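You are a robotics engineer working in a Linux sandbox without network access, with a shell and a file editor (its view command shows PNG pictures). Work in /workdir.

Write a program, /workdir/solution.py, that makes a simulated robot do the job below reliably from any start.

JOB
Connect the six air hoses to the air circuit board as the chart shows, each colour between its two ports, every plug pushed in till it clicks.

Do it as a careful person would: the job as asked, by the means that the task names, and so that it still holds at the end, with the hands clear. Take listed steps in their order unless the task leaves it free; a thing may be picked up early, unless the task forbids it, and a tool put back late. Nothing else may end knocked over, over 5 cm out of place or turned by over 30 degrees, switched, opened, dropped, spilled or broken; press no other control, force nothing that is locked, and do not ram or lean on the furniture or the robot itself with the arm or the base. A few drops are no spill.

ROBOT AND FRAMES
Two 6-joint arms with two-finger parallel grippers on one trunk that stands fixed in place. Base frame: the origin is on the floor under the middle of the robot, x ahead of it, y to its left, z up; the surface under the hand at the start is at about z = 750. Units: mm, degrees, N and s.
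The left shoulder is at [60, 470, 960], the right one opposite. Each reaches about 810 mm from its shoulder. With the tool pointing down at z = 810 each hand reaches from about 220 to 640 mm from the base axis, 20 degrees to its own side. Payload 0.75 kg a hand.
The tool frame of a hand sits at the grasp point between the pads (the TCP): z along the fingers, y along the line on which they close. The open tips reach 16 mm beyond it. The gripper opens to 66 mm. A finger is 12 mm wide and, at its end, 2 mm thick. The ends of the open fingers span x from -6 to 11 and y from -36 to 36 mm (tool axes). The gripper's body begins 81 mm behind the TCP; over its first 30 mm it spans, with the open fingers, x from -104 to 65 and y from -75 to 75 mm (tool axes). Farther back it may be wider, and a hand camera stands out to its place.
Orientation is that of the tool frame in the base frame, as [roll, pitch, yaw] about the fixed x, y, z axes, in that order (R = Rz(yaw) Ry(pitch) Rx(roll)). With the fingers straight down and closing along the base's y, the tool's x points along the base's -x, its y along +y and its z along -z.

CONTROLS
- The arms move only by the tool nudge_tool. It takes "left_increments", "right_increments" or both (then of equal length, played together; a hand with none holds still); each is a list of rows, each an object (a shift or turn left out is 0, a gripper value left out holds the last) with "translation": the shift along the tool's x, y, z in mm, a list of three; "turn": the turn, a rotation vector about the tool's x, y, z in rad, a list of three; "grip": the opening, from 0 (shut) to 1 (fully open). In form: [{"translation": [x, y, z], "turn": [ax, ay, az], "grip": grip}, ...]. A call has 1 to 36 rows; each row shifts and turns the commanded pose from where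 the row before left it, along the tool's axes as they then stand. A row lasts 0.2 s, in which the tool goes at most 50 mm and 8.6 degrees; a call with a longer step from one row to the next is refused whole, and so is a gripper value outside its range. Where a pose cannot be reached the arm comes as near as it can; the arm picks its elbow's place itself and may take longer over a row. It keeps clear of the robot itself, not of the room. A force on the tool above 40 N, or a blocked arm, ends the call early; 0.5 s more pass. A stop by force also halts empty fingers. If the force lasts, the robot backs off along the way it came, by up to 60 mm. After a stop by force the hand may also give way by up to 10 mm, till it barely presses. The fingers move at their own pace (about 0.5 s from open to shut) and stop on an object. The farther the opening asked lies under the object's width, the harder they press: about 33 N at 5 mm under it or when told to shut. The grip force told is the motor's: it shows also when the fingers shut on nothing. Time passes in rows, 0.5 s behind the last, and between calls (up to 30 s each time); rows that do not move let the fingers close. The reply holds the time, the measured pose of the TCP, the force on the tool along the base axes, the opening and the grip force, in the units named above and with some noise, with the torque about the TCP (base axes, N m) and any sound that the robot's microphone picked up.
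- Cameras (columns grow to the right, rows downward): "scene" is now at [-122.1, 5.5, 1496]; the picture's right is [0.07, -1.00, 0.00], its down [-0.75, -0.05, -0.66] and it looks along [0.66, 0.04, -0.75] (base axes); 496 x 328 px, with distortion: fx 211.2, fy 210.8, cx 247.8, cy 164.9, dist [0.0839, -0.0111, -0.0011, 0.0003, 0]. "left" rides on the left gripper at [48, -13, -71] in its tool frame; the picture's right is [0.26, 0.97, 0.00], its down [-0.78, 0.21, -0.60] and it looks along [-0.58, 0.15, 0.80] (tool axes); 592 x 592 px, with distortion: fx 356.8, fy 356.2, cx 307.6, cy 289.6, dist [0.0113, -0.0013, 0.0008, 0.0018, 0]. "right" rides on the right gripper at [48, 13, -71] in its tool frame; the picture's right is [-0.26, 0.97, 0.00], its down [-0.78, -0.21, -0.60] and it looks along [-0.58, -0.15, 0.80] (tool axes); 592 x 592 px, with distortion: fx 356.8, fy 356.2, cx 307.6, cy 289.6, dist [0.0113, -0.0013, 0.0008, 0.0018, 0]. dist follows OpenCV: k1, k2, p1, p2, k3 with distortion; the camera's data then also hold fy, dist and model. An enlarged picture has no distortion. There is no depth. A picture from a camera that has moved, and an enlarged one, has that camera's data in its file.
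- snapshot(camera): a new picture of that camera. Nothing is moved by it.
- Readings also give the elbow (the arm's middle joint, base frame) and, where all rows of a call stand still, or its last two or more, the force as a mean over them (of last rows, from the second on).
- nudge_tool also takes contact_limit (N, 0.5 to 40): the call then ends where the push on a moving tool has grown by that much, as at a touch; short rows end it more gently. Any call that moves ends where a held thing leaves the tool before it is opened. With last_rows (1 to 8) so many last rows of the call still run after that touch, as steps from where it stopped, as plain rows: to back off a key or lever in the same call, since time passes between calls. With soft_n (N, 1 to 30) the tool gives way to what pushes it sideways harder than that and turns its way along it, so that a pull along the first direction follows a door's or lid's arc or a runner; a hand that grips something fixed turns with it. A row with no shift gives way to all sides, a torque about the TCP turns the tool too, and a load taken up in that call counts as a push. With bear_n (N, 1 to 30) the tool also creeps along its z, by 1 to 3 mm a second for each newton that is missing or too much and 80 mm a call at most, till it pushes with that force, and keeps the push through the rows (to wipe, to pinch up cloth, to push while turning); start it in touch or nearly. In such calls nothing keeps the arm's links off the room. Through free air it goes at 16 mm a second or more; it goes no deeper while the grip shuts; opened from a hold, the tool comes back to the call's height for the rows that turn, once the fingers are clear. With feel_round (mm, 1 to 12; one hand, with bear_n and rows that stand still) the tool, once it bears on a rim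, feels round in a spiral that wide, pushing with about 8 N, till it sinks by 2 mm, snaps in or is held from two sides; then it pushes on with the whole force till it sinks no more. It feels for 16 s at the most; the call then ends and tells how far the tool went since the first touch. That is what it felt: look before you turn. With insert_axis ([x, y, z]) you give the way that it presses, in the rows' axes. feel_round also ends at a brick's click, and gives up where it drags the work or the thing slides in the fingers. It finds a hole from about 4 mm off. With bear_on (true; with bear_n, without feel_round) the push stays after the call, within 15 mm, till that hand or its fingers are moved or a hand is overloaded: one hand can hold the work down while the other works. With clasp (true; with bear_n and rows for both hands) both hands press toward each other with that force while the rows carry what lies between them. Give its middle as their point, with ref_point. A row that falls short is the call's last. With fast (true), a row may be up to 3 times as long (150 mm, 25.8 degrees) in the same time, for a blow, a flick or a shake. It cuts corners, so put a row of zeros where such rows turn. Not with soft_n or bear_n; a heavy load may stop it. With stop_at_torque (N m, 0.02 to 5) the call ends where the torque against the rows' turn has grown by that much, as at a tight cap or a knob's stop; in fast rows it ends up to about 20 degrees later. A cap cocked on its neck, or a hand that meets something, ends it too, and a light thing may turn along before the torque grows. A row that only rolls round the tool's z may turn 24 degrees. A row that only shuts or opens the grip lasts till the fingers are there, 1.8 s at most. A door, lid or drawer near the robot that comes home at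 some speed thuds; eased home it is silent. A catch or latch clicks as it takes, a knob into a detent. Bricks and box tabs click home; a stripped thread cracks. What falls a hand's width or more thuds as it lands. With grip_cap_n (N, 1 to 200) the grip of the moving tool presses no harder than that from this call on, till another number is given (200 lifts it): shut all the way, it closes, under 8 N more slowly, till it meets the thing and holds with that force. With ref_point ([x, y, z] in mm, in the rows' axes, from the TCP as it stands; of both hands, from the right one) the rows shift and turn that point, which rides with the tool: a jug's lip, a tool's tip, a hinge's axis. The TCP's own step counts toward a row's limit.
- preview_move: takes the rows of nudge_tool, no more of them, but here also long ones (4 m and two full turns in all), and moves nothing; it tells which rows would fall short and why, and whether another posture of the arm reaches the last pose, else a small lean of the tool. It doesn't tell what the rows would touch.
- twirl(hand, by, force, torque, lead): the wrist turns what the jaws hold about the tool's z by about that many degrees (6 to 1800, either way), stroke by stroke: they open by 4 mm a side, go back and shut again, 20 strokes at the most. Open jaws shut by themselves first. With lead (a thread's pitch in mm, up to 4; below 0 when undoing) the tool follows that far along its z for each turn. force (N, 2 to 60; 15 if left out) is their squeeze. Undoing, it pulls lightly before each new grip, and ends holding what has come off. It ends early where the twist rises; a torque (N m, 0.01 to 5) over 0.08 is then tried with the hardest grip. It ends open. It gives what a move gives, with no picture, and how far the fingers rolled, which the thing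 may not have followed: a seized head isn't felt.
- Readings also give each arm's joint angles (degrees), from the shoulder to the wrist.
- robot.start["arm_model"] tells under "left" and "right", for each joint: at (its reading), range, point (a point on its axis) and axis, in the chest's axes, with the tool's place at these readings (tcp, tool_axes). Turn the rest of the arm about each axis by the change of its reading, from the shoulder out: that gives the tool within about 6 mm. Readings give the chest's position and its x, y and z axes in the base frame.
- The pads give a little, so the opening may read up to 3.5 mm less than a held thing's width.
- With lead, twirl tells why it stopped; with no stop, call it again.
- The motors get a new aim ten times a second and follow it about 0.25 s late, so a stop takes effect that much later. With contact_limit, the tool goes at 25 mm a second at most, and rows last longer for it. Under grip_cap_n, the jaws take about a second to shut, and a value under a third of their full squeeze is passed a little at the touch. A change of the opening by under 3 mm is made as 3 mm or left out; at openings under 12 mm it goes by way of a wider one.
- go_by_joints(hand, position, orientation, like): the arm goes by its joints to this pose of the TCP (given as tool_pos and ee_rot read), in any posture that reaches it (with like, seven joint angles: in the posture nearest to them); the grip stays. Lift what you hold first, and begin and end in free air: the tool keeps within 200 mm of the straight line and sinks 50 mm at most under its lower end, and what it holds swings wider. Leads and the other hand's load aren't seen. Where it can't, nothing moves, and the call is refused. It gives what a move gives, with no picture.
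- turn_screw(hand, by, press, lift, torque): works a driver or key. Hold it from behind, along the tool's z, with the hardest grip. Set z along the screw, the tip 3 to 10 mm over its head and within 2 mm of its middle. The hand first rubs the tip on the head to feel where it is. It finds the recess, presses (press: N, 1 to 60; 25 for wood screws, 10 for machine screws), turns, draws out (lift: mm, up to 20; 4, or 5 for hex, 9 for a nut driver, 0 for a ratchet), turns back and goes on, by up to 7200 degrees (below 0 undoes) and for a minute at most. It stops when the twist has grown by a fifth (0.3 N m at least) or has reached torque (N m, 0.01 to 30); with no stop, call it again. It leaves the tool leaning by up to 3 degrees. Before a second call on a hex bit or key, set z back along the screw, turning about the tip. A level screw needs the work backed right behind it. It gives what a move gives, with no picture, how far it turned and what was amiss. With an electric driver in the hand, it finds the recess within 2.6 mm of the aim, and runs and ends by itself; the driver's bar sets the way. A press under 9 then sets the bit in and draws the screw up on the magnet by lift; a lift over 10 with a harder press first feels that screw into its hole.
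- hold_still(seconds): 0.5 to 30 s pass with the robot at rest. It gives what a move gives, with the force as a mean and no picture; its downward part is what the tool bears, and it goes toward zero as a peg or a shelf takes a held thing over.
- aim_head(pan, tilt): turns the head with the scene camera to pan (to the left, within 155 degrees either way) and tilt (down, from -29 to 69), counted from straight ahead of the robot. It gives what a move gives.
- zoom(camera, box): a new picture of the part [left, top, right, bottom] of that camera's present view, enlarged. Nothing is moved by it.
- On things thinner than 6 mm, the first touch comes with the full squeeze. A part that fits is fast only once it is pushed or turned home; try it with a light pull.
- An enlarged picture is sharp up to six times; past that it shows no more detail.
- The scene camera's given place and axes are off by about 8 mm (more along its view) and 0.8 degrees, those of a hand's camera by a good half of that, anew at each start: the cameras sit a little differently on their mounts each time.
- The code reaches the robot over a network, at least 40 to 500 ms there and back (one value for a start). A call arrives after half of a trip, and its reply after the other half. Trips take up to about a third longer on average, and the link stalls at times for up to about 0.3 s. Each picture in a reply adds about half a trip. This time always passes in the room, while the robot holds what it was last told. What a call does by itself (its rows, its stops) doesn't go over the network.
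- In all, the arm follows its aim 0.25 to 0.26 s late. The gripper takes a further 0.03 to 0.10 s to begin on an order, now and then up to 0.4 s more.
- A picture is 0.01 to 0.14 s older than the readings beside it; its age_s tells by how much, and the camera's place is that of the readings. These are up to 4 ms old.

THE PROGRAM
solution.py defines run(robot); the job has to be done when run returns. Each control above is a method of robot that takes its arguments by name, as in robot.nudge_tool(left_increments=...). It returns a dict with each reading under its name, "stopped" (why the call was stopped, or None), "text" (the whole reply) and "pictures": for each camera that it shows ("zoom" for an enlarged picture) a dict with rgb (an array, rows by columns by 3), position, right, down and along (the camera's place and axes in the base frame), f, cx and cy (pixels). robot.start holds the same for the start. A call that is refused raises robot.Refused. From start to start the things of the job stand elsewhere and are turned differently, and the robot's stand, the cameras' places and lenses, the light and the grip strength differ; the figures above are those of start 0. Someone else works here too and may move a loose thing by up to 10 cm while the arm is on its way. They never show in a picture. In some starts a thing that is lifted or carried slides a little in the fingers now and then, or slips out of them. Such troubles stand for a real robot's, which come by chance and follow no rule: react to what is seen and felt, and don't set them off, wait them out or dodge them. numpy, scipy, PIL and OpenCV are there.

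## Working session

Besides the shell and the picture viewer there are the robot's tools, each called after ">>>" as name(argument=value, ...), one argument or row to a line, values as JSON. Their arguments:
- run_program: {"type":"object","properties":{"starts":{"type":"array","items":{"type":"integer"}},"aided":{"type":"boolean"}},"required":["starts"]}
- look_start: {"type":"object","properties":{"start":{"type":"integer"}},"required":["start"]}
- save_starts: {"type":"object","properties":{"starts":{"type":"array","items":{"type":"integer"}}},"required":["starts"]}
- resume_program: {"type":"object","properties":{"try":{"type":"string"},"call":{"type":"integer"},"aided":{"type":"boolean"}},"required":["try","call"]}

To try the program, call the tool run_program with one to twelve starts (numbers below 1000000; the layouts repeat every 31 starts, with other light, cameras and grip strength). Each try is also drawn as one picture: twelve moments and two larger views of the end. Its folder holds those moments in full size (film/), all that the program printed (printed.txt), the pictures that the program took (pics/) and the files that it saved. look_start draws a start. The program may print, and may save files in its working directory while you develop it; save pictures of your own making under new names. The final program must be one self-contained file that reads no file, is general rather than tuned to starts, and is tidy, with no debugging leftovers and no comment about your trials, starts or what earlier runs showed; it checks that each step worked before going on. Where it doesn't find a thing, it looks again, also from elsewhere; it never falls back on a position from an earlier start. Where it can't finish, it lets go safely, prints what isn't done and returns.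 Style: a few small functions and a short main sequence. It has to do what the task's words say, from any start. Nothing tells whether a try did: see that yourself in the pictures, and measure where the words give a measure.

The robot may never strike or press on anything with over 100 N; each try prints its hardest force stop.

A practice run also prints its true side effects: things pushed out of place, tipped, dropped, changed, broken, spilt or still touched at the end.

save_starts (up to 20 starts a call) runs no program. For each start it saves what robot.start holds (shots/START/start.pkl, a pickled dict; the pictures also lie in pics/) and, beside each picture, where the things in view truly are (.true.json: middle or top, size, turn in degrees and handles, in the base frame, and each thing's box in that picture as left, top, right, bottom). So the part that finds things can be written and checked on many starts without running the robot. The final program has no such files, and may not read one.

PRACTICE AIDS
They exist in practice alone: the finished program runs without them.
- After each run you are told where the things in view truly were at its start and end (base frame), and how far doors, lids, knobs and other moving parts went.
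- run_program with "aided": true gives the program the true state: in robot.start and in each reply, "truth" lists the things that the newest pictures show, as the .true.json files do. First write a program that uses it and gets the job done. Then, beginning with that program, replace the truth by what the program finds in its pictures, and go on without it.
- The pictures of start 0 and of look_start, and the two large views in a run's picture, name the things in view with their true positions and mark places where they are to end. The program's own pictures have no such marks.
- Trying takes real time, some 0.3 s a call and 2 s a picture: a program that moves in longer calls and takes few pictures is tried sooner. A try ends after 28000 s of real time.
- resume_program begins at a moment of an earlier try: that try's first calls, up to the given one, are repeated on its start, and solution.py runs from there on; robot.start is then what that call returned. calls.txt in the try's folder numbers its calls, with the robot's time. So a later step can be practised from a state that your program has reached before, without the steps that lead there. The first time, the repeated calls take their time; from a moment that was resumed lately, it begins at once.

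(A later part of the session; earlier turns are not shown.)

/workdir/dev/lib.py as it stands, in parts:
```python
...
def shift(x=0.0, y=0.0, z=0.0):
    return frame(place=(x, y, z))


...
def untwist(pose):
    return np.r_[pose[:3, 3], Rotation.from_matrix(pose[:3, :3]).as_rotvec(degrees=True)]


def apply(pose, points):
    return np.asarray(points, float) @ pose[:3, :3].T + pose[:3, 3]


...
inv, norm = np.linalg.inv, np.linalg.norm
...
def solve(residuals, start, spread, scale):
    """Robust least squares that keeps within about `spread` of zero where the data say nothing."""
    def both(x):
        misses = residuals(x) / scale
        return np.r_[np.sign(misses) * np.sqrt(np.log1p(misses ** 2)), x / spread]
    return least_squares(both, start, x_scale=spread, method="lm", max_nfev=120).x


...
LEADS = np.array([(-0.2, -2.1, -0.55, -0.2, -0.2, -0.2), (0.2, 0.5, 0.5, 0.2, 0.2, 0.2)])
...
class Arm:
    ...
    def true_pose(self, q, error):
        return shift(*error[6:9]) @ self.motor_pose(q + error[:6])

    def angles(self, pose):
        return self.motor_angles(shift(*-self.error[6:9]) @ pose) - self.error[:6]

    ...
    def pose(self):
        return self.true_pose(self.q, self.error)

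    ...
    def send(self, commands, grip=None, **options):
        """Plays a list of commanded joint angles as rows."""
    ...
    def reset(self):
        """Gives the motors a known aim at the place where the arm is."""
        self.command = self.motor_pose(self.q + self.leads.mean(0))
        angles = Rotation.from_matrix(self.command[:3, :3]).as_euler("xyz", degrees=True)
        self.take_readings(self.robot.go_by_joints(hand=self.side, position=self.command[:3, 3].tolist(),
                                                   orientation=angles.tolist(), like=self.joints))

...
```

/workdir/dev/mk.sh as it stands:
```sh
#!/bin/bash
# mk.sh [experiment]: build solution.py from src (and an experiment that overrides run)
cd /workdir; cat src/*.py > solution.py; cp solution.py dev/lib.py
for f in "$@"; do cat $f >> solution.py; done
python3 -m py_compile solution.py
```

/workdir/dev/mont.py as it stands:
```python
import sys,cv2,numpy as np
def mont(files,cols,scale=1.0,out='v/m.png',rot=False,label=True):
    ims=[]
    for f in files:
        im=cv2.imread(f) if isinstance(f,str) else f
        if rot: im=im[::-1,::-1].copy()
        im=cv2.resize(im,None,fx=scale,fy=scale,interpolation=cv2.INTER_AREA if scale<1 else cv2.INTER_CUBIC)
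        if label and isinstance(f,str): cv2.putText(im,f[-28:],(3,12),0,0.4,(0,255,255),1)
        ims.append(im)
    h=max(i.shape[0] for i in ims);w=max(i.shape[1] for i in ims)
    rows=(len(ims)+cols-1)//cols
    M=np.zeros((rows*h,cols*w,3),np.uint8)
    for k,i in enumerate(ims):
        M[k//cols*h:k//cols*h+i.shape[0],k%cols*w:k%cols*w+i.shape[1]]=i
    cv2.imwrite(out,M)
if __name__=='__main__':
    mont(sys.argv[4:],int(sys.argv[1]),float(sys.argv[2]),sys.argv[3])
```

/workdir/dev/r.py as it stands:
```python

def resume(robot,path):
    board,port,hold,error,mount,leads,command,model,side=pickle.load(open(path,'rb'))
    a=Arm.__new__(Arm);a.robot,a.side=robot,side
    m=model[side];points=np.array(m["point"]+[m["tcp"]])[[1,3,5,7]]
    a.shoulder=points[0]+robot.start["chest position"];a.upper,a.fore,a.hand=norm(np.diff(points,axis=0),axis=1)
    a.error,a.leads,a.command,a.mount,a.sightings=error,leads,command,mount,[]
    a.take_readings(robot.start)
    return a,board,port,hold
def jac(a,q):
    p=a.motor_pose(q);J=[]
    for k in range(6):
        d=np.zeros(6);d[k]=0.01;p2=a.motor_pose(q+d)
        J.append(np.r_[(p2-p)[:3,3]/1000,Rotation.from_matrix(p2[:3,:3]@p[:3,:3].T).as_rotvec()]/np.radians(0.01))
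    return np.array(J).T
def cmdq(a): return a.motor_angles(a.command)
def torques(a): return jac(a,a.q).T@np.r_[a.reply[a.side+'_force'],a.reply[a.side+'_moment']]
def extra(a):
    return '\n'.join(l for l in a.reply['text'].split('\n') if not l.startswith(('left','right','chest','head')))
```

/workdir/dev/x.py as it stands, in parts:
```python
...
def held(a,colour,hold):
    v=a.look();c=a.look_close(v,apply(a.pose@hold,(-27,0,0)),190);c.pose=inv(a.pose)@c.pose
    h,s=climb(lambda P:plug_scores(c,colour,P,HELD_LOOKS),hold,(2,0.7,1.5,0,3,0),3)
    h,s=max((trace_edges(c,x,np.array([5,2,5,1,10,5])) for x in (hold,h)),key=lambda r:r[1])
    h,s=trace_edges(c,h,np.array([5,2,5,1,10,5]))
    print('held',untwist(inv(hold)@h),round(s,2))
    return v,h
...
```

```bash
cd /workdir && python3 - <<'E'
import pickle,numpy as np
np.set_printoptions(precision=2,suppress=True,linewidth=190)
log=pickle.load(open('runs/020_start5/log.pkl','rb'))
q0=log[0][1]
D=np.array([c-q for c,q,w,J in log]);T=np.array([J.T@w for c,q,w,J in log]);Q=np.array([q-q0 for c,q,w,J in log])
print(np.c_[D,T,Q])
A=np.c_[D,np.ones(len(D))]
X=np.linalg.lstsq(A,T,rcond=None)[0];print(X.T);print((T-A@X).std(0),T.std(0))
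print(log[0][3])
E
```

```text
[[  0.11   0.47  -0.26  -0.32  -0.43   0.68  -0.35  -3.88   1.    -0.05   1.44  -0.06   0.     0.     0.     0.     0.     0.  ]
 [  0.14   0.89  -0.03  -0.33  -0.28   0.71   0.37  -7.38  -2.23  -0.35   0.79  -0.06  -0.03  -0.02   0.07   0.01  -0.15  -0.02]
 [  0.1    1.33   0.2   -0.14  -0.23   0.78  -0.36  -7.65  -1.94  -0.49   0.77  -0.07   0.01  -0.05   0.15  -0.18  -0.2   -0.1 ]
 [  0.1    1.75   0.39   0.05  -0.03   0.61   0.26 -10.82  -5.32  -0.82  -0.14  -0.1    0.01  -0.08   0.26  -0.37  -0.4    0.08]
 [  0.03   2.13   0.69   0.3   -0.11   0.33   0.44 -10.9   -4.68  -0.67  -0.03  -0.06   0.08  -0.06   0.25  -0.61  -0.32   0.35]
 [  0.53   2.14   0.69   0.29  -0.12   0.34  -1.08 -11.2   -5.22  -0.86  -0.06   0.09   0.08  -0.07   0.25  -0.6   -0.31   0.34]
 [  1.01   2.13   0.72   0.29  -0.17   0.51  -2.6  -11.28  -5.42  -1.2    0.1    0.11   0.11  -0.06   0.22  -0.6   -0.26   0.17]
 [  1.47   2.15   0.68   0.47  -0.14   0.6   -2.67 -11.91  -7.11  -1.46  -0.22   0.1    0.14  -0.08   0.26  -0.78  -0.29   0.08]
 [  0.69   2.15   0.61   0.7   -0.06   0.37  -1.83 -12.25  -7.14  -1.3   -0.36   0.09   0.17  -0.08   0.33  -1.02  -0.37   0.31]
 [ -0.06   2.12   0.65   0.71  -0.1    0.27   0.23 -12.8   -7.72  -1.11  -0.9   -0.07   0.17  -0.05   0.29  -1.03  -0.33   0.41]
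 [ -0.74   2.16   0.53   0.69   0.15   0.23   2.56 -13.46  -7.68  -0.76  -1.09  -0.18   0.11  -0.09   0.42  -1.01  -0.58   0.45]
 [ -1.4    2.17   0.58   0.29   0.1    0.2    4.   -11.51  -5.45  -0.03  -0.79  -0.08   0.01  -0.1    0.36  -0.6   -0.53   0.48]
 [ -0.61   2.18   0.59   0.06   0.13   0.33   2.53 -11.76  -6.12  -0.41  -0.74  -0.07  -0.02  -0.11   0.35  -0.38  -0.56   0.35]
 [  0.14   2.19   0.59   0.06   0.12   0.34   0.13 -11.18  -4.61  -0.69   0.05  -0.06  -0.02  -0.12   0.35  -0.37  -0.55   0.34]
 [  0.     2.2    0.86   0.72   0.19  -0.26   0.7  -13.81  -9.49  -1.03  -1.77   0.12   0.11  -0.13   0.48  -1.03  -0.62   0.95]
 [  0.02   2.28   1.07   0.92   0.48  -0.53   0.35 -14.88 -11.49  -1.38  -2.49   0.11   0.09  -0.21   0.67  -1.23  -0.91   1.22]
 [  0.03   2.31   1.41   0.92   0.55  -0.44   0.82 -14.61 -11.98  -1.46  -2.93   0.02   0.08  -0.24   0.74  -1.23  -0.98   1.12]
 [  0.04   2.33   0.8    0.89   0.58  -0.32   0.28 -12.05  -8.37  -1.02  -1.53   0.06   0.08  -0.25   0.74  -1.2   -1.     1.  ]
 [  0.1    2.22   0.52   0.25   0.17   0.41   0.23 -11.24  -6.67  -0.85  -0.81   0.02   0.02  -0.15   0.42  -0.57  -0.6    0.27]
 [  0.04   2.17  -0.02   0.48   0.08   0.17  -0.01 -10.33  -3.21  -0.47   0.71  -0.02   0.08  -0.1    0.36  -0.8   -0.51   0.52]
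 [  0.1    2.09  -0.36  -0.14  -0.23   0.79  -0.4   -8.57  -0.76  -0.4    1.64  -0.12   0.01  -0.02   0.11  -0.17  -0.2   -0.11]
 [  0.07   2.1    0.18   0.07  -0.18   0.57   0.08 -10.9   -4.41  -0.63   0.21  -0.03   0.04  -0.03   0.16  -0.39  -0.25   0.11]
 [  0.01   2.11   0.74   0.31  -0.2    0.41   0.13 -11.73  -6.05  -0.86  -0.52  -0.02   0.1   -0.04   0.2   -0.62  -0.23   0.27]
 [  0.05   2.13   0.68   0.79  -0.07   0.16   0.18 -14.    -8.34  -1.12  -0.93  -0.02   0.06  -0.06   0.26  -0.61  -0.36   0.52]
 [  0.11   2.19   0.6    1.08   0.08   0.21   0.17 -13.    -7.93  -1.21  -0.96  -0.12  -0.    -0.12   0.34  -0.39  -0.51   0.47]
 [  0.18   2.2    0.59   1.35   0.16   0.18   0.1  -14.41  -8.98  -1.34  -1.21  -0.11  -0.07  -0.13   0.35  -0.17  -0.59   0.5 ]
 [  0.13   2.19   0.6    0.85   0.08  -0.08  -0.33 -12.16  -7.6   -1.05  -0.96   0.05  -0.02  -0.12   0.35  -0.41  -0.51   0.76]
 [  0.1    2.21   0.52   0.3    0.18  -0.18   0.55 -12.16  -7.08  -0.8   -0.8    0.08   0.01  -0.14   0.42  -0.61  -0.61   0.87]
 [ -0.04   2.19   0.46   0.15   0.19   0.    -0.17 -11.83  -5.83  -0.77  -0.27   0.09   0.15  -0.12   0.49  -1.22  -0.62   0.68]
 [ -0.18   2.18   0.39   0.04   0.18   0.06   1.05 -11.4   -6.3   -0.55  -0.81   0.12   0.3   -0.11   0.55  -1.86  -0.61   0.62]
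 [ -0.18   2.19   0.39   0.78   0.17   0.08   0.29 -11.06  -4.83  -0.77  -0.06  -0.07   0.3   -0.12   0.55  -1.85  -0.6    0.61]
 [ -0.05   2.18   0.5    0.88   0.15   0.49  -0.22 -11.95  -5.5   -1.09  -0.1   -0.23   0.16  -0.11   0.45  -1.19  -0.58   0.19]
 [  0.03   2.18   0.56   0.47   0.58   0.45   0.61 -11.13  -5.57  -0.82  -0.63  -0.13   0.08  -0.11   0.38  -0.79  -0.52   0.24]
 [  0.05   2.17   0.64   0.26   0.98   0.57   0.38  -9.35  -4.88  -0.75  -0.71  -0.11   0.06  -0.1    0.3   -0.58  -0.41   0.12]
 [ -0.09   2.12   0.67   0.76   1.27  -0.07   0.14  -8.79  -6.03  -0.85  -1.48  -0.01   0.2   -0.05   0.27  -1.08  -0.19   0.75]
 [ -0.09   2.05   0.86   0.57   0.26   0.03   0.06 -11.29  -6.3   -0.76  -0.79   0.11   0.2    0.02   0.08  -0.88   0.06   0.66]
 [ -0.03   2.09   0.75   0.52  -0.22   0.1    0.89 -13.92  -8.01  -0.97  -0.83  -0.03   0.14  -0.02   0.19  -0.83  -0.21   0.58]
 [  0.11   2.17   0.58   0.24  -0.57   0.43   0.95 -14.43  -6.47  -0.77   0.17  -0.02   0.    -0.1    0.37  -0.56  -0.6    0.25]
 [  0.11   2.23   0.42   0.42  -1.08   0.36   0.2  -13.62  -4.5   -0.59   1.2    0.03  -0.    -0.16   0.52  -0.74  -0.85   0.33]
 [  0.14   2.24   0.46   0.21  -0.39   0.57  -0.43 -11.79  -3.04  -0.73   1.18  -0.14  -0.03  -0.17   0.48  -0.52  -0.79   0.11]
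 [  0.15   2.25   0.44   0.21   0.37   0.57   0.33 -12.7   -6.08  -0.75  -0.32   0.01  -0.03  -0.18   0.5   -0.53  -0.8    0.11]]
[[-2.6   0.06  0.65 -0.33 -0.12  0.01  0.03]
 [ 0.46 -2.93 -2.49 -1.49  2.32  0.6  -3.89]
 [-0.14 -0.58 -4.   -1.7   0.22  1.93 -2.45]
 [-0.41 -0.03 -0.38 -0.47 -0.02 -0.06 -0.32]
 [ 0.24  0.33 -1.6  -0.37 -0.73  0.73 -0.25]
 [ 0.13  0.03  0.02 -0.15 -0.03 -0.28  0.05]]
[0.36 0.82 0.97 0.1  0.31 0.05] [1.13 2.12 2.5  0.33 0.95 0.09]
[[-0.34 -0.12 -0.25 -0.1  -0.05 -0.  ]
 [ 0.34 -0.15 -0.31  0.03 -0.19  0.  ]
 [ 0.   -0.48 -0.26 -0.04 -0.02  0.  ]
 [ 0.   -0.78 -0.78  0.44 -0.9   0.35]
 [-0.    0.63  0.63  0.55  0.29  0.02]
 [ 1.    0.   -0.   -0.71 -0.34 -0.94]]
```

```bash
cd /workdir && cat > dev/e9.py <<'E'
def run(robot):
    L,board,port,hold=resume(robot,'/workdir/runs/017_start5/log.pkl')
    K=np.array([2.6,4,5,0.8,1.5,0.3]);line=port@shift(0,-1,0);I=np.zeros(3)
    for F in range(0,34,2):
        now=untwist(inv(line)@L.pose@hold)
        if F>2: I[1:]-=0.5*now[1:3]
        g=L.angles(line@shift(now[0]+1.5,*I[1:])@inv(hold))
        way=L.angles(line@shift(now[0]+3)@inv(hold))-L.angles(line@shift(now[0])@inv(hold))
        d=port[:3,0];arm=(L.pose@hold-L.pose)[:3,3]/1000
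        tau=jac(L,L.q).T@np.r_[d*F,np.cross(arm,d*F)]
        L.send([g+np.where(way>0,L.leads[1],L.leads[0])+tau/K])
        print(F,untwist(inv(line)@L.pose@hold),L.reply[L.side+'_force'],extra(L)[12:])
        if L.reply['stopped'] or 'click' in L.reply['text']: break
        if F in (6,14,22):held(L,'yellow',hold)
    held(L,'yellow',hold)
E
dev/mk.sh dev/x.py dev/r.py dev/e9.py
```

```text
(no output)
```

>>> resume_program(
  try="017_start5",
  call=40,
  aided=true,
)

```text
start 5: the program ran to its end; ended at 68 s after 25 calls; force stops 0; side effects: yellow hose b is still touched; picture: runs/021_start5/film.png
truly, at the start (base frame, mm): green air hose middle [262.0, 79.0, 753.0]; green hose plug middle [272.0, 199.0, 756.0], turned -178.0 degrees; green hose plug middle [253.0, -42.0, 756.0], turned -98.0 degrees; red air hose middle [311.0, -242.0, 753.0]; red hose plug middle [293.0, -86.0, 756.0], turned 174.0 degrees; red hose plug middle [330.0, -397.0, 756.0], turned 153.0 degrees; black air hose middle [265.0, -77.0, 753.0]; black hose plug middle [297.0, 40.0, 756.0], turned 163.0 degrees; black hose plug middle [240.0, -195.0, 756.0], turned 168.0 degrees; blue air hose middle [346.0, -48.0, 753.0]; blue hose plug middle [368.0, 131.0, 756.0], turned 170.0 degrees; blue hose plug middle [340.0, -228.0, 756.0], turned -179.0 degrees; yellow air hose middle [452.0, -43.0, 753.0]; yellow hose plug middle [460.0, 98.0, 756.0], turned -1.0 degrees; yellow hose plug middle [444.0, -184.0, 756.0], turned 176.0 degrees; tall black liner middle [466.0, 347.0, 781.0], turned -90.0 degrees
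truly, at the end (base frame, mm): green air hose middle [262.0, 79.0, 753.0]; green hose plug middle [272.0, 199.0, 756.0], turned -178.0 degrees; green hose plug middle [253.0, -42.0, 756.0], turned -98.0 degrees; orange air hose middle [213.0, -180.0, 753.0]; orange hose plug middle [216.0, -301.0, 756.0], turned -178.0 degrees; red air hose middle [311.0, -242.0, 753.0]; red hose plug middle [293.0, -86.0, 756.0], turned 174.0 degrees; red hose plug middle [330.0, -397.0, 756.0], turned 153.0 degrees; black air hose middle [265.0, -77.0, 753.0]; black hose plug middle [297.0, 40.0, 756.0], turned 163.0 degrees; black hose plug middle [240.0, -195.0, 756.0], turned 168.0 degrees; blue air hose middle [346.0, -48.0, 753.0]; blue hose plug middle [368.0, 131.0, 756.0], turned 170.0 degrees; blue hose plug middle [340.0, -228.0, 756.0], turned -179.0 degrees; yellow air hose middle [415.0, 16.0, 763.0]; yellow hose plug middle [457.0, 126.0, 756.0], turned -50.0 degrees
0 [-1.6 -0.1  0.1  0.1  0.2 -0.3] [-4.1, -5.4, 3.0] 
2 [0.8 0.8 0.3 0.1 0.2 0.2] [-11.0, -10.2, 0.6] 
4 [ 2.7  1.1  0.1 -0.1  0.1  0. ] [-16.7, -11.9, 3.3] 
6 [ 4.5  0.8  0.2 -0.  -0.1  0.1] [-14.3, -6.6, 3.6] 
held [ 0.   0.1 -0.1 -0.   0.1  0.3] 0.72
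8 [ 5.6  1.1  0.1 -0.2  0.1 -0.2] [-15.8, -6.1, 5.9] 
10 [ 5.9  1.3 -0.3 -0.1  0.1 -0.1] [-15.7, -0.2, 7.0] 
12 [ 6.   1.2 -0.4 -0.1  0.1 -0.1] [-22.7, -4.7, 6.2] 
14 [ 6.2  1.2 -1.1 -0.1  0.1  0.1] [-19.5, 2.2, 6.4] 
held [-0.2 -0.2  0.7 -0.  -1.1 -0.3] 0.74
16 [ 6.3  1.1 -1.1 -0.1  0.   0.1] [-24.2, -1.1, 5.8] 
18 [ 6.4  1.  -1.1 -0.1  0.   0.2] [-24.8, 1.0, 3.9] 
20 [ 6.4  1.  -1.2 -0.2  0.   0.3] [-25.0, 1.4, 3.7] 
22 [ 6.6  1.  -1.3 -0.2 -0.1  0.4] [-20.5, 12.0, 4.7] 
held [-0.3 -0.1  0.9  0.  -1.3 -0.1] 0.72
24 [ 7.6  1.1 -1.5 -0.2 -0.7  0.7] [-19.7, 12.5, 5.5] 
26 [ 7.6  1.  -1.4 -0.2 -0.7  0.7] [-33.3, -3.9, -0.4] 
28 [ 7.6  1.1 -1.3 -0.3 -0.7  0.9] [-30.0, -0.5, -3.1] 
30 [ 7.9  1.  -1.4 -0.5 -0.9  1. ] [-24.0, 13.4, 0.6] 
32 [ 7.9  1.3 -1.3 -0.6 -1.   1.3] [-28.4, 8.2, -1.1] 
held [-1.2 -0.3  0.9  0.  -0.9 -0.5] 0.72
```

```bash
cd /workdir && python3 - <<'E'
import sys;sys.path.insert(0,'dev')
from mont import mont
import cv2,glob
fs=sorted(glob.glob('runs/021_start5/pics/*zoom.png'))[-4:]
g=lambda x:(255*(x/255.)**0.6).astype('u1')
mont([g(cv2.imread(f)[::-1,::-1][0:450,130:450]) for f in fs],4,1.2,'v/m.png')
E
```

```text
(no output)
```

View /workdir/v/m.png

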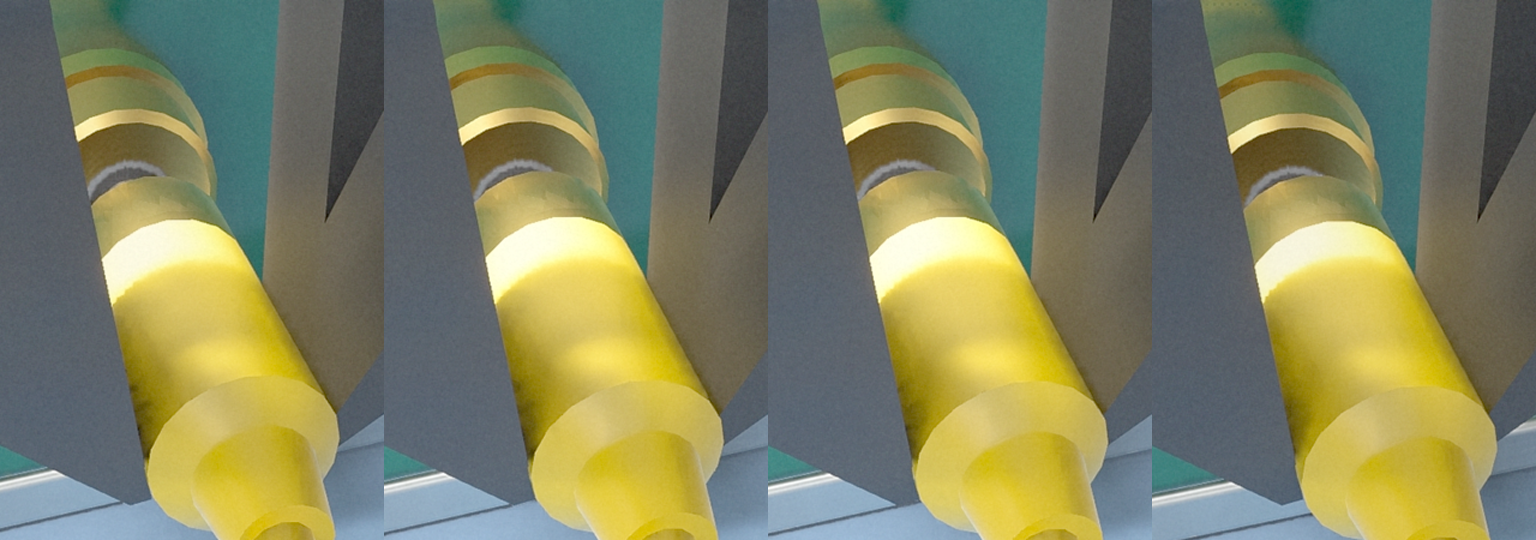

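```bash
cd /workdir && cat > dev/e9.py <<'E'
def run(robot):
    L,board,port,hold=resume(robot,'/workdir/runs/017_start5/log.pkl')
    K=np.array([2.6,4,5,0.8,1.5,0.3]);line=port@shift(0,-1,0);I=np.zeros(3)
    for F in range(0,44,2):
        now=untwist(inv(line)@L.pose@hold)
        if now[0]>2: I[1]=now[1];I[2]=np.clip(I[2]-0.3*now[2],-3,3)
        g=L.angles(line@shift(now[0]+1.5,*I[1:])@inv(hold))
        way=L.angles(line@shift(now[0]+3)@inv(hold))-L.angles(line@shift(now[0])@inv(hold))
        d=port[:3,0];arm=(L.pose@hold-L.pose)[:3,3]/1000
        tau=jac(L,L.q).T@np.r_[d*F,np.cross(arm,d*F)]
        L.send([g+np.where(way>0,L.leads[1],L.leads[0])+tau/K])
        print(F,untwist(inv(line)@L.pose@hold),L.reply[L.side+'_force'],extra(L)[12:])
        if L.reply['stopped'] or 'click' in L.reply['text']: break
    held(L,'yellow',hold)
E
dev/mk.sh dev/x.py dev/r.py dev/e9.py
```

```text
(no output)
```

>>> resume_program(
  try="017_start5",
  call=40,
  aided=true,
)

```text
start 5: the program ran to its end; ended at 59 s after 10 calls; force stops 1, the hardest at 40 N; side effects: yellow hose b is still touched; picture: runs/022_start5/film.png
truly, at the start (base frame, mm): green air hose middle [262.0, 79.0, 753.0]; green hose plug middle [272.0, 199.0, 756.0], turned -178.0 degrees; green hose plug middle [253.0, -42.0, 756.0], turned -98.0 degrees; red air hose middle [311.0, -242.0, 753.0]; red hose plug middle [293.0, -86.0, 756.0], turned 174.0 degrees; red hose plug middle [330.0, -397.0, 756.0], turned 153.0 degrees; black air hose middle [265.0, -77.0, 753.0]; black hose plug middle [297.0, 40.0, 756.0], turned 163.0 degrees; black hose plug middle [240.0, -195.0, 756.0], turned 168.0 degrees; blue air hose middle [346.0, -48.0, 753.0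]; blue hose plug middle [368.0, 131.0, 756.0], turned 170.0 degrees; blue hose plug middle [340.0, -228.0, 756.0], turned -179.0 degrees; yellow air hose middle [452.0, -43.0, 753.0]; yellow hose plug middle [460.0, 98.0, 756.0], turned -1.0 degrees; yellow hose plug middle [444.0, -184.0, 756.0], turned 176.0 degrees; tall black liner middle [466.0, 347.0, 781.0], turned -90.0 degrees
truly, at the end (base frame, mm): green air hose middle [262.0, 79.0, 753.0]; green hose plug middle [272.0, 199.0, 756.0], turned -178.0 degrees; green hose plug middle [253.0, -42.0, 756.0], turned -98.0 degrees; orange air hose middle [213.0, -180.0, 753.0]; orange hose plug middle [216.0, -301.0, 756.0], turned -178.0 degrees; red air hose middle [311.0, -242.0, 753.0]; red hose plug middle [293.0, -86.0, 756.0], turned 174.0 degrees; red hose plug middle [330.0, -397.0, 756.0], turned 153.0 degrees; black air hose middle [265.0, -77.0, 753.0]; black hose plug middle [297.0, 40.0, 756.0], turned 163.0 degrees; black hose plug middle [240.0, -195.0, 756.0], turned 168.0 degrees; blue air hose middle [346.0, -48.0, 753.0]; blue hose plug middle [368.0, 131.0, 756.0], turned 170.0 degrees; blue hose plug middle [340.0, -228.0, 756.0], turned -179.0 degrees; yellow air hose middle [414.0, 17.0, 765.0]; yellow hose plug middle [457.0, 126.0, 756.0], turned -51.0 degrees
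0 [-1.7 -0.3 -0.4  0.   0.2 -0.3] [-4.1, -5.3, 2.8] 
2 [0.8 0.9 0.3 0.1 0.2 0.2] [-11.2, -11.1, 1.5] 
4 [ 2.7  1.1  0.1 -0.2  0.1 -0. ] [-16.1, -11.4, 2.8] 
6 [ 4.7  1.   0.1 -0.1  0.  -0.1] [-20.7, -15.2, 5.3] 
8 [ 5.8  1.  -0.1 -0.2  0.3 -0.3] [-21.8, -12.3, 6.3] 
10 [ 6.   1.  -0.1 -0.2  0.2 -0.3] [-25.0, -13.6, 5.3] 
12 [ 6.9  1.1 -0.1 -0.2  0.3 -0.3] [-26.1, -10.2, 5.9] 
14 [ 6.8  1.1  0.3 -0.4  0.4 -0.4] [-5.0, -6.4, -1.3] 
stops so far: 1, the hardest at 40 N
stopped in row 1 (right hand): the force on the tool passed its limit at 40 N (the readings are from after the stop); the commanded pose is now the measured one
held [-0.  -0.1  0.1 -0.  -0.2 -0.1] 0.72
```

```bash
cd /workdir && cat > dev/e9.py <<'E'
def run(robot):
    L,board,port,hold=resume(robot,'/workdir/runs/017_start5/log.pkl')
    K=np.array([2.6,4,5,0.8,1.5,0.3]);line=port@shift(0,-1,0);I=np.zeros(3)
    def state(q): 
        P=inv(line)@L.true_pose(q,L.error)@hold;return np.r_[P[:3,3],np.degrees(P[1:3,0])]
    for F in range(0,50,2):
        now=state(L.q)
        if now[0]>2: I[1]=now[1];I[2]=np.clip(I[2]-0.3*now[2],-3,3)
        J=np.array([state(L.q+0.01*e)-now for e in np.eye(6)]).T/0.01
        free=np.array([1,0,1,1,1,1.]);W=np.array([1,1,1,0.3,0.3])
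        def ik(dx): A=J*free*W[:,None];return free*np.linalg.solve(A.T@A+0.02*np.eye(6),A.T@(dx*W))
        dq=ik(np.array([1.0,I[1]-now[1],I[2]-now[2],-now[3],-now[4]]));way=ik(np.array([1.0,0,0,0,0]))
        tau=J[0]*F/17.45
        lead=L.leads.mean(0)+np.clip(way/0.05,-1,1)*(L.leads[1]-L.leads[0])/2;lead[1]=-0.6
        L.send([L.q+dq+lead+tau/K])
        print(F,state(L.q),L.reply[L.side+'_force'],extra(L)[12:])
        if L.reply['stopped'] or 'click' in L.reply['text']: break
    print(way,L.leads)
    held(L,'yellow',hold)
E
dev/mk.sh dev/x.py dev/r.py dev/e9.py
```

```text
(no output)
```

>>> resume_program(
  try="017_start5",
  call=40,
  aided=true,
)

```text
start 5: the program ran to its end; ended at 61 s after 13 calls; force stops 1, the hardest at 40 N; side effects: yellow hose b is still touched; picture: runs/023_start5/film.png
truly, at the start (base frame, mm): green air hose middle [262.0, 79.0, 753.0]; green hose plug middle [272.0, 199.0, 756.0], turned -178.0 degrees; green hose plug middle [253.0, -42.0, 756.0], turned -98.0 degrees; red air hose middle [311.0, -242.0, 753.0]; red hose plug middle [293.0, -86.0, 756.0], turned 174.0 degrees; red hose plug middle [330.0, -397.0, 756.0], turned 153.0 degrees; black air hose middle [265.0, -77.0, 753.0]; black hose plug middle [297.0, 40.0, 756.0], turned 163.0 degrees; black hose plug middle [240.0, -195.0, 756.0], turned 168.0 degrees; blue air hose middle [346.0, -48.0, 753.0]; blue hose plug middle [368.0, 131.0, 756.0], turned 170.0 degrees; blue hose plug middle [340.0, -228.0, 756.0], turned -179.0 degrees; yellow air hose middle [452.0, -43.0, 753.0]; yellow hose plug middle [460.0, 98.0, 756.0], turned -1.0 degrees; yellow hose plug middle [444.0, -184.0, 756.0], turned 176.0 degrees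; tall black liner middle [466.0, 347.0, 781.0], turned -90.0 degrees
truly, at the end (base frame, mm): green air hose middle [262.0, 79.0, 753.0]; green hose plug middle [272.0, 199.0, 756.0], turned -178.0 degrees; green hose plug middle [253.0, -42.0, 756.0], turned -98.0 degrees; orange air hose middle [213.0, -180.0, 753.0]; orange hose plug middle [216.0, -301.0, 756.0], turned -178.0 degrees; red air hose middle [311.0, -242.0, 753.0]; red hose plug middle [293.0, -86.0, 756.0], turned 174.0 degrees; red hose plug middle [330.0, -397.0, 756.0], turned 153.0 degrees; black air hose middle [265.0, -77.0, 753.0]; black hose plug middle [297.0, 40.0, 756.0], turned 163.0 degrees; black hose plug middle [240.0, -195.0, 756.0], turned 168.0 degrees; blue air hose middle [346.0, -48.0, 753.0]; blue hose plug middle [368.0, 131.0, 756.0], turned 170.0 degrees; blue hose plug middle [340.0, -228.0, 756.0], turned -179.0 degrees; yellow air hose middle [414.0, 17.0, 763.0]; yellow hose plug middle [457.0, 126.0, 756.0], turned -50.0 degrees
0 [-1.2  1.7 -0.   0.1  0.1] [2.7, 2.8, 2.8] 
2 [ 0.2  1.1 -0.1  0.1  0.1] [-1.8, 2.0, 5.0] 
4 [ 0.8  1.2 -0.1  0.2  0.2] [-7.2, 0.2, 6.3] 
6 [ 1.2  1.1 -0.1  0.2  0.2] [-7.2, -1.7, 3.4] 
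8 [4.2 1.  0.1 0.4 0.6] [-8.8, -1.3, 1.8] 
10 [4.7 0.9 0.1 0.3 0.6] [-22.2, -9.7, 4.7] 
12 [ 5.4  1.1 -0.2  0.1  0.6] [-16.9, -0.7, 5.8] 
14 [ 5.6  1.2 -0.5  0.2  0.5] [-31.2, -15.7, 5.9] 
16 [ 6.1  1.2 -0.6  0.2  0.5] [-23.2, -2.0, 7.5] 
18 [ 6.3  1.3 -0.7  0.3  0.4] [-27.1, -3.9, 8.2] 
20 [ 5.9  1.2 -0.2  0.2  0.4] [-5.8, -6.1, 2.0] 
stops so far: 1, the hardest at 40 N
stopped in row 1 (right hand): the force on the tool passed its limit at 40 N (the readings are from after the stop); the commanded pose is now the measured one
[-0.1  0.   0.   0.1 -0.3 -0.1] [[-0.1 -2.6 -1.1 -0.3 -0.7 -0. ]
 [ 0.1 -0.2  0.4 -0.   0.3  0.2]]
held [-0.2 -0.2  0.4 -0.  -0.6 -0.3] 0.75
```

```bash
cd /workdir && cat dev/an3.py dev/an4.py; python3 - <<'E'
import pickle,numpy as np
np.set_printoptions(precision=2,suppress=True,linewidth=190)
q,log=pickle.load(open('runs/011_start0/log.pkl','rb'))
for t,c,qq,j,f,tm in log:
    if t!='x':print(t,qq-q,j,f)
E
```

```text
from lib import *
import pickle
np.set_printoptions(precision=2,suppress=True,linewidth=200,sign=' ',floatmode='fixed')
st,board,log,mv=pickle.load(open('runs/009_start0/log.pkl','rb'))
for side,it,q0,g,q,sag,play in mv[9:45]:
    print(it,g-q0 if it else g.round(),'miss',g-q,'sag',sag,'play',play[:4])
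from lib import *
import pickle,sys
np.set_printoptions(precision=2,suppress=True,linewidth=200,sign=' ',floatmode='fixed')
class R: pass
r=R();r.start=pickle.load(open('shots/0/start.pkl','rb'));a=Arm(r,'left')
q,log=pickle.load(open(f'runs/{sys.argv[1]}/log.pkl','rb'));print(q)
t0=0
for t,c,m,j,F,tt in log:
    C,M=a.motor_pose(c),a.motor_pose(m)
    if t!='x':print(t,c-m,' '.join('%.1f'%x for x in (M-C)[:3,3]),np.round(F).astype(int),round(tt-t0,1))
    t0=tt
A [ 0.15 -0.48 -0.48 -1.    0.17  0.62] [39.7, 27.9, 0.0, 92.8, -14.7, 34.1, 52.6] [-0.4, -0.1, 4.1]
A [-0.05 -0.3  -0.49 -0.47  0.08  0.38] [39.9, 28.1, 0.0, 92.8, -15.2, 33.9, 52.8] [2.0, -2.2, 2.4]
A [-0.29 -0.3  -0.23 -0.06  0.13 -0.33] [40.1, 28.1, 0.0, 93.1, -15.4, 34.0, 53.3] [-1.6, 0.4, 2.7]
A [-0.22 -0.47 -0.09 -0.19  0.01  0.13] [40.1, 27.9, 0.0, 93.2, -15.3, 33.8, 52.8] [-1.8, 0.5, 1.6]
A [-0.03 -0.46 -0.45 -0.89 -0.01  0.47] [39.9, 27.9, 0.0, 92.9, -14.7, 33.8, 52.6] [-0.2, -1.3, 2.5]
A [-0.14 -0.47 -0.19 -0.32  0.23  0.3 ] [40.0, 27.9, 0.0, 93.1, -15.2, 34.1, 52.7] [-2.3, 2.3, 2.3]
B [-0.24 -0.41 -0.37 -0.55  0.15  0.34] [40.1, 28.0, 0.0, 92.9, -15.1, 34.1, 52.9] [0.3, -1.8, 3.7]
B [-0.22 -0.24 -0.72 -0.55  0.54  0.37] [40.1, 28.1, 0.0, 92.6, -15.0, 34.3, 52.7] [0.6, -0.7, 1.8]
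B [ 0.09 -0.43 -0.56 -0.93  0.37  0.87] [39.8, 27.9, 0.0, 92.8, -14.6, 34.2, 52.2] [2.7, -0.9, 4.0]
B [-0.06 -0.49 -0.2  -0.67 -0.04  0.49] [39.9, 27.9, 0.0, 93.0, -14.9, 33.9, 52.6] [0.8, -1.1, 1.7]
B [-0.12 -0.39 -0.37 -0.89  0.32  0.49] [40.0, 28.0, 0.0, 92.9, -14.8, 34.2, 52.7] [-3.1, 1.4, 2.1]
B [-0.15 -0.09 -0.63 -0.58 -0.02  0.17] [40.0, 28.2, 0.0, 92.7, -14.9, 33.9, 52.9] [2.8, -3.1, 2.9]
C [ 0.02 -0.49 -0.04 -0.6  -0.38  0.32] [39.8, 27.9, 0.0, 93.3, -14.9, 33.5, 52.7] [1.1, -1.8, 2.3]
C [ 0.08  0.26 -0.88 -0.61 -0.49  0.24] [39.8, 28.6, 0.0, 92.4, -14.9, 33.5, 52.9] [1.3, -0.5, 2.9]
C [-0.02 -0.3  -0.78 -1.07  0.08  0.65] [39.8, 28.0, 0.0, 92.5, -14.4, 34.0, 52.3] [1.1, -0.1, 3.3]
C [-0.35 -0.44 -0.92 -0.68  0.75 -0.04] [40.2, 27.9, 0.0, 92.4, -14.9, 34.7, 53.2] [-0.1, 0.2, 2.3]
C [-0.04 -0.18 -0.3  -1.04 -0.26  0.66] [39.9, 28.2, 0.0, 93.0, -14.6, 33.6, 52.6] [-1.4, 0.8, 3.7]
C [-0.17 -0.25 -0.96 -0.86  0.49  0.25] [40.0, 28.1, 0.0, 92.3, -14.7, 34.3, 52.8] [0.6, -2.0, 1.9]
D [-0.17 -0.25 -0.84 -0.78  0.43  0.26] [40.0, 28.1, 0.0, 92.5, -14.7, 34.3, 52.8] [1.6, -3.1, 3.9]
D [-0.11 -0.27 -0.8  -0.85  0.52  0.34] [40.0, 28.1, 0.0, 92.5, -14.7, 34.3, 52.7] [0.5, -1.7, 2.7]
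D [-0.1  -0.27 -0.72 -0.82  0.44  0.32] [39.9, 28.1, 0.0, 92.5, -14.7, 34.3, 52.7] [0.4, -1.5, 2.1]
D [-0.1  -0.21 -0.75 -0.7   0.49  0.21] [39.9, 28.1, 0.0, 92.6, -14.7, 34.3, 52.7] [-0.2, -1.5, 2.6]
D [-0.04 -0.2  -0.68 -0.92  0.44  0.51] [39.9, 28.2, 0.0, 92.6, -14.7, 34.3, 52.7] [2.6, -3.1, 3.6]
D [-0.08 -0.17 -0.61 -0.75  0.44  0.32] [39.9, 28.2, 0.0, 92.7, -14.7, 34.3, 52.7] [2.1, -2.5, 2.3]
D [-0.06 -0.18 -0.52 -0.74  0.36  0.31] [39.9, 28.2, 0.0, 92.8, -14.8, 34.3, 52.8] [0.3, -0.2, 1.4]
D [-0.05 -0.18 -0.44 -0.71  0.27  0.29] [39.9, 28.2, 0.0, 92.8, -14.8, 34.3, 52.8] [3.3, -3.0, 2.0]
D [-0.06 -0.13 -0.5  -0.74  0.43  0.29] [39.9, 28.2, 0.0, 92.8, -14.8, 34.3, 52.8] [3.3, -2.2, 2.7]
D [-0.09 -0.13 -0.46 -0.71  0.39  0.23] [39.9, 28.2, 0.0, 92.9, -14.8, 34.2, 52.8] [1.7, -0.6, 3.7]
E [-0.07 -0.11 -0.38 -0.68  0.3   0.2 ] [39.9, 28.2, 0.0, 92.9, -14.8, 34.2, 52.8] [0.0, -0.7, 2.2]
E [-0.01 -0.09 -0.34 -0.8   0.33  0.42] [39.9, 28.3, 0.0, 93.0, -14.8, 34.2, 52.8] [0.6, -1.8, 2.5]
E [-0.01 -0.07 -0.28 -0.77  0.26  0.38] [39.9, 28.3, 0.0, 93.0, -14.8, 34.2, 52.8] [-2.0, 2.3, 2.2]
E [-0.06 -0.01 -0.27 -0.61  0.29  0.2 ] [39.9, 28.3, 0.0, 93.0, -14.9, 34.1, 52.8] [2.4, -3.2, 1.7]
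E [-0.02 -0.01 -0.21 -0.68  0.2   0.37] [39.9, 28.3, 0.0, 93.1, -14.8, 34.1, 52.7] [0.7, -1.7, 2.3]
E [ 0.02  0.02 -0.25 -0.85  0.26  0.52] [39.9, 28.4, 0.0, 93.1, -14.8, 34.1, 52.7] [0.0, -0.8, 2.2]
E [ 0.    0.06 -0.31 -0.74  0.37  0.42] [39.9, 28.4, 0.0, 93.1, -14.9, 34.1, 52.7] [-1.4, 0.7, 0.5]
E [ 0.01  0.07 -0.29 -0.73  0.33  0.42] [39.9, 28.4, 0.0, 93.1, -14.9, 34.1, 52.8] [-1.6, 0.8, 1.5]
E [-0.01  0.09 -0.3  -0.65  0.35  0.24] [39.9, 28.4, 0.0, 93.1, -14.9, 34.1, 52.8] [-0.4, 0.8, 1.5]
E [ 0.    0.12 -0.23 -0.69  0.23  0.36] [39.9, 28.4, 0.0, 93.1, -14.9, 34.1, 52.8] [-2.4, 2.3, 0.9]
F [ 0.    0.12 -0.23 -0.69  0.23  0.36] [39.9, 28.5, 0.0, 93.1, -14.9, 34.1, 52.8] [-2.9, 1.9, 0.7]
F [ 0.    0.14 -0.27 -0.69  0.25  0.37] [39.9, 28.5, 0.0, 93.1, -14.9, 34.1, 52.8] [-2.3, 2.6, 1.2]
F [ 0.    0.14 -0.27 -0.69  0.25  0.37] [39.9, 28.5, 0.0, 93.1, -14.9, 34.1, 52.8] [-3.1, 1.9, 1.1]
F [ 0.    0.14 -0.27 -0.69  0.25  0.37] [39.9, 28.5, 0.0, 93.0, -14.9, 34.1, 52.8] [-1.8, 2.1, 1.7]
F [ 0.01  0.15 -0.3  -0.7   0.26  0.38] [39.9, 28.5, 0.0, 93.0, -14.9, 34.1, 52.8] [-1.9, 1.8, 1.2]
F [ 0.01  0.16 -0.29 -0.7   0.24  0.38] [39.9, 28.5, 0.0, 93.0, -14.9, 34.1, 52.8] [-0.3, -0.8, 1.3]
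G [ 0.    0.19 -0.27 -0.6   0.22  0.2 ] [39.8, 28.5, 0.0, 93.0, -14.9, 34.1, 52.8] [-0.9, 1.0, 0.8]
G [ 0.01  0.19 -0.25 -0.6   0.2   0.2 ] [39.8, 28.5, 0.0, 93.0, -14.9, 34.1, 52.8] [-1.4, 0.3, 0.8]
G [ 0.05  0.22 -0.29 -0.77  0.26  0.36] [39.8, 28.6, 0.0, 93.0, -14.9, 34.1, 52.8] [-1.7, 0.1, 0.5]
G [ 0.06  0.23 -0.26 -0.76  0.22  0.35] [39.8, 28.6, 0.0, 93.1, -14.8, 34.1, 52.8] [-0.6, 0.3, 1.3]
```

```bash
cd /workdir && cat > dev/e9.py <<'E'
def run(robot):
    L,board,port,hold=resume(robot,'/workdir/runs/017_start5/log.pkl')
    K=np.array([2.6,4,5,0.8,1.5,0.3]);line=port@shift(0,-1,0);I=np.zeros(3)
    def state(q): 
        P=inv(line)@L.true_pose(q,L.error)@hold;return np.r_[apply(P,(-3,0,0))+(3,0,0),np.degrees(P[1:3,0])]
    for F,yaw,pitch in [(f,0,0) for f in (0,2,4,6,8,10,10)]+[(10,y,0) for y in (1,2,3,4,2,0,-1,-2,-3,-4,-2,0)]+[(10,0,y) for y in (1.5,3,4.5,2,0,-1.5,-3,-4.5,-2,0)]:
        now=state(L.q)
        if now[0]>2: I[1]=now[1];I[2]=np.clip(I[2]-0.3*now[2],-3,3)
        J=np.array([state(L.q+0.01*e)-now for e in np.eye(6)]).T/0.01
        free=np.array([1,0,1,1,1,1.]) if pitch==0 and abs(now[4])<1 else np.ones(6);W=np.array([1,1,1,0.5,0.5])
        def ik(dx): A=J*free*W[:,None];return free*np.linalg.solve(A.T@A+0.01*np.eye(6),A.T@(dx*W))
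        dq=ik(np.array([1.0,I[1]-now[1],I[2]-now[2],yaw-now[3],pitch-now[4]]))
        tau=J[0]*F/17.45
        lead=LEADS.mean(0)+np.clip(dq/0.05,-1,1)*(LEADS[1]-LEADS[0])/2
        L.send([L.q+dq+lead+tau/K])
        print(F,yaw,pitch,state(L.q),L.reply[L.side+'_force'],extra(L)[12:])
        if L.reply['stopped'] or 'click' in L.reply['text']: break
    held(L,'yellow',hold)
E
dev/mk.sh dev/x.py dev/r.py dev/e9.py
```

```text
(no output)
```

>>> resume_program(
  try="017_start5",
  call=40,
  aided=true,
)

```text
start 5: the program ran to its end; ended at 75 s after 31 calls; force stops 0; side effects: yellow hose b is still touched; picture: runs/024_start5/film.png
truly, at the start (base frame, mm): green air hose middle [262.0, 79.0, 753.0]; green hose plug middle [272.0, 199.0, 756.0], turned -178.0 degrees; green hose plug middle [253.0, -42.0, 756.0], turned -98.0 degrees; red air hose middle [311.0, -242.0, 753.0]; red hose plug middle [293.0, -86.0, 756.0], turned 174.0 degrees; red hose plug middle [330.0, -397.0, 756.0], turned 153.0 degrees; black air hose middle [265.0, -77.0, 753.0]; black hose plug middle [297.0, 40.0, 756.0], turned 163.0 degrees; black hose plug middle [240.0, -195.0, 756.0], turned 168.0 degrees; blue air hose middle [346.0, -48.0, 753.0]; blue hose plug middle [368.0, 131.0, 756.0], turned 170.0 degrees; blue hose plug middle [340.0, -228.0, 756.0], turned -179.0 degrees; yellow air hose middle [452.0, -43.0, 753.0]; yellow hose plug middle [460.0, 98.0, 756.0], turned -1.0 degrees; yellow hose plug middle [444.0, -184.0, 756.0], turned 176.0 degrees; tall black liner middle [466.0, 347.0, 781.0], turned -90.0 degrees
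truly, at the end (base frame, mm): green air hose middle [262.0, 79.0, 753.0]; green hose plug middle [272.0, 199.0, 756.0], turned -178.0 degrees; green hose plug middle [253.0, -42.0, 756.0], turned -98.0 degrees; orange hose plug middle [216.0, -301.0, 756.0], turned -178.0 degrees; red air hose middle [311.0, -242.0, 753.0]; red hose plug middle [293.0, -86.0, 756.0], turned 174.0 degrees; red hose plug middle [330.0, -397.0, 756.0], turned 153.0 degrees; black air hose middle [265.0, -77.0, 753.0]; black hose plug middle [297.0, 40.0, 756.0], turned 163.0 degrees; black hose plug middle [240.0, -195.0, 756.0], turned 168.0 degrees; blue air hose middle [346.0, -48.0, 753.0]; blue hose plug middle [368.0, 131.0, 756.0], turned 170.0 degrees; blue hose plug middle [340.0, -228.0, 756.0], turned -179.0 degrees; yellow air hose middle [415.0, 17.0, 764.0]; yellow hose plug middle [457.0, 127.0, 756.0], turned -50.0 degrees; yellow hose plug middle [492.0, -47.0, 791.0], turned -133.0 degrees
0 0 0 [-2.  -2.1 -2.2 -0.2 -0.2] [2.5, 2.0, 1.4] 
2 0 0 [-1.5 -1.5 -1.7  0.1 -0.1] [-6.8, -7.1, 1.1] 
4 0 0 [-0.1  0.1  0.4  0.1 -0. ] [-8.7, -6.1, 0.5] 
6 0 0 [1.7 0.8 0.  0.3 0.2] [-1.5, 7.8, 5.1] 
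8 0 0 [3.7 0.5 0.1 0.3 0.1] [-14.8, -6.9, -0.9] 
10 0 0 [5.1 0.7 0.2 0.2 0.1] [-9.3, 2.7, 4.4] 
10 0 0 [ 5.3  0.9 -0.1  0.2  0.1] [-8.3, 6.7, 8.4] 
10 1 0 [ 5.4  1.  -0.3  0.8  0.1] [-20.3, -7.8, 4.4] 
10 2 0 [ 5.4  1.1 -0.4  1.6 -0.1] [-23.3, -11.8, 0.1] 
10 3 0 [ 5.5  1.2 -0.4  2.3 -0.1] [-20.0, -6.8, 3.0] 
10 4 0 [ 5.3  1.2 -0.5  3.2 -0.2] [-21.4, -8.8, 1.6] 
10 2 0 [ 5.3  0.9 -0.4  2.2 -0.1] [-20.5, -7.8, 0.3] 
10 0 0 [ 5.4  0.8 -0.5  0.1 -0.2] [-15.1, -2.3, 1.4] 
10 -1 0 [ 5.5  0.9 -0.4 -0.6 -0.2] [-21.2, -8.8, -0.2] 
10 -2 0 [ 5.7  0.9 -0.3 -1.5 -0.2] [-24.1, -12.4, -0.5] 
10 -3 0 [ 5.7  0.9 -0.3 -2.3 -0.3] [-23.3, -13.9, -0.9] 
10 -4 0 [ 6.1  0.6 -0.4 -3.4 -0.4] [-23.2, -14.8, -0.5] 
10 -2 0 [ 6.2  0.7 -0.3 -2.1 -0.3] [-22.0, -13.5, -0.9] 
10 0 0 [ 5.8  0.9 -0.3 -0.2 -0.3] [-22.6, -10.8, -2.6] 
10 0 1.5 [ 6.1  0.7 -0.1  0.3  1. ] [-3.0, 11.6, 0.6] 
10 0 3 [6.1 0.7 0.1 0.3 2.5] [-0.7, 13.9, 1.1] 
10 0 4.5 [6.  0.7 0.6 0.3 3.9] [-6.9, 6.4, 1.1] 
10 0 2 [ 6.1  0.7  0.3 -0.   2.3] [-13.6, -1.7, -1.8] 
10 0 0 [6.3 0.7 0.6 0.2 0.4] [-13.9, -2.1, -2.8] 
10 0 -1.5 [ 6.5  0.9  0.4  0.5 -0.7] [-19.9, -8.0, 7.5] 
10 0 -3 [ 6.8  0.9  0.   0.5 -2.3] [-18.6, -5.7, 8.9] 
10 0 -4.5 [ 7.   0.9 -0.2  0.4 -3.7] [-21.8, -11.8, 7.2] 
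10 0 -2 [ 7.1  0.8 -0.2  0.3 -2.1] [-0.5, 12.9, 0.6] 
10 0 0 [ 7.1  0.9 -0.4  0.2 -0.3] [-1.4, 10.9, 0.7] 
held [-0.4  0.1  0.3  0.   0.1  0.3] 0.72
```

```bash
cd /workdir && cat > dev/e9.py <<'E'
def run(robot):
    L,board,port,hold=resume(robot,'/workdir/runs/017_start5/log.pkl')
    K=np.array([2.6,4,5,0.8,1.5,0.3]);line=port@shift(0,-1,0);I=np.zeros(3)
    def state(q): 
        P=inv(line)@L.true_pose(q,L.error)@hold;return np.r_[apply(P,(-3,0,0))+(3,0,0),np.degrees(P[1:3,0])]
    for F,yaw,pitch in [(f,0,0) for f in (0,2,4,6,8,10,10,25,10,32,10,40,10,48,10)]:
        now=state(L.q)
        if now[0]>2: I[1]=now[1];I[2]=np.clip(I[2]-0.3*now[2],-3,3)
        J=np.array([state(L.q+0.01*e)-now for e in np.eye(6)]).T/0.01
        free=np.array([1,0,1,1,1,1.]);W=np.array([1,1,1,0.5,0.5])
        def ik(dx): A=J*free*W[:,None];return free*np.linalg.solve(A.T@A+0.01*np.eye(6),A.T@(dx*W))
        dq=ik(np.array([1.0,I[1]-now[1],I[2]-now[2],yaw-now[3],pitch-now[4]]))
        tau=J[0]*F/17.45
        lead=LEADS.mean(0)+np.clip(dq/0.05,-1,1)*(LEADS[1]-LEADS[0])/2
        L.send([L.q+dq+lead+tau/K])
        print(F,state(L.q),L.reply[L.side+'_force'],extra(L)[12:160])
        if L.reply['stopped']: L.reset()
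        if F>20: hold=held(L,'yellow',hold)[1];print(state(L.q))
        if 'click' in L.reply['text']: break
E
dev/mk.sh dev/x.py dev/r.py dev/e9.py
```

```text
(no output)
```

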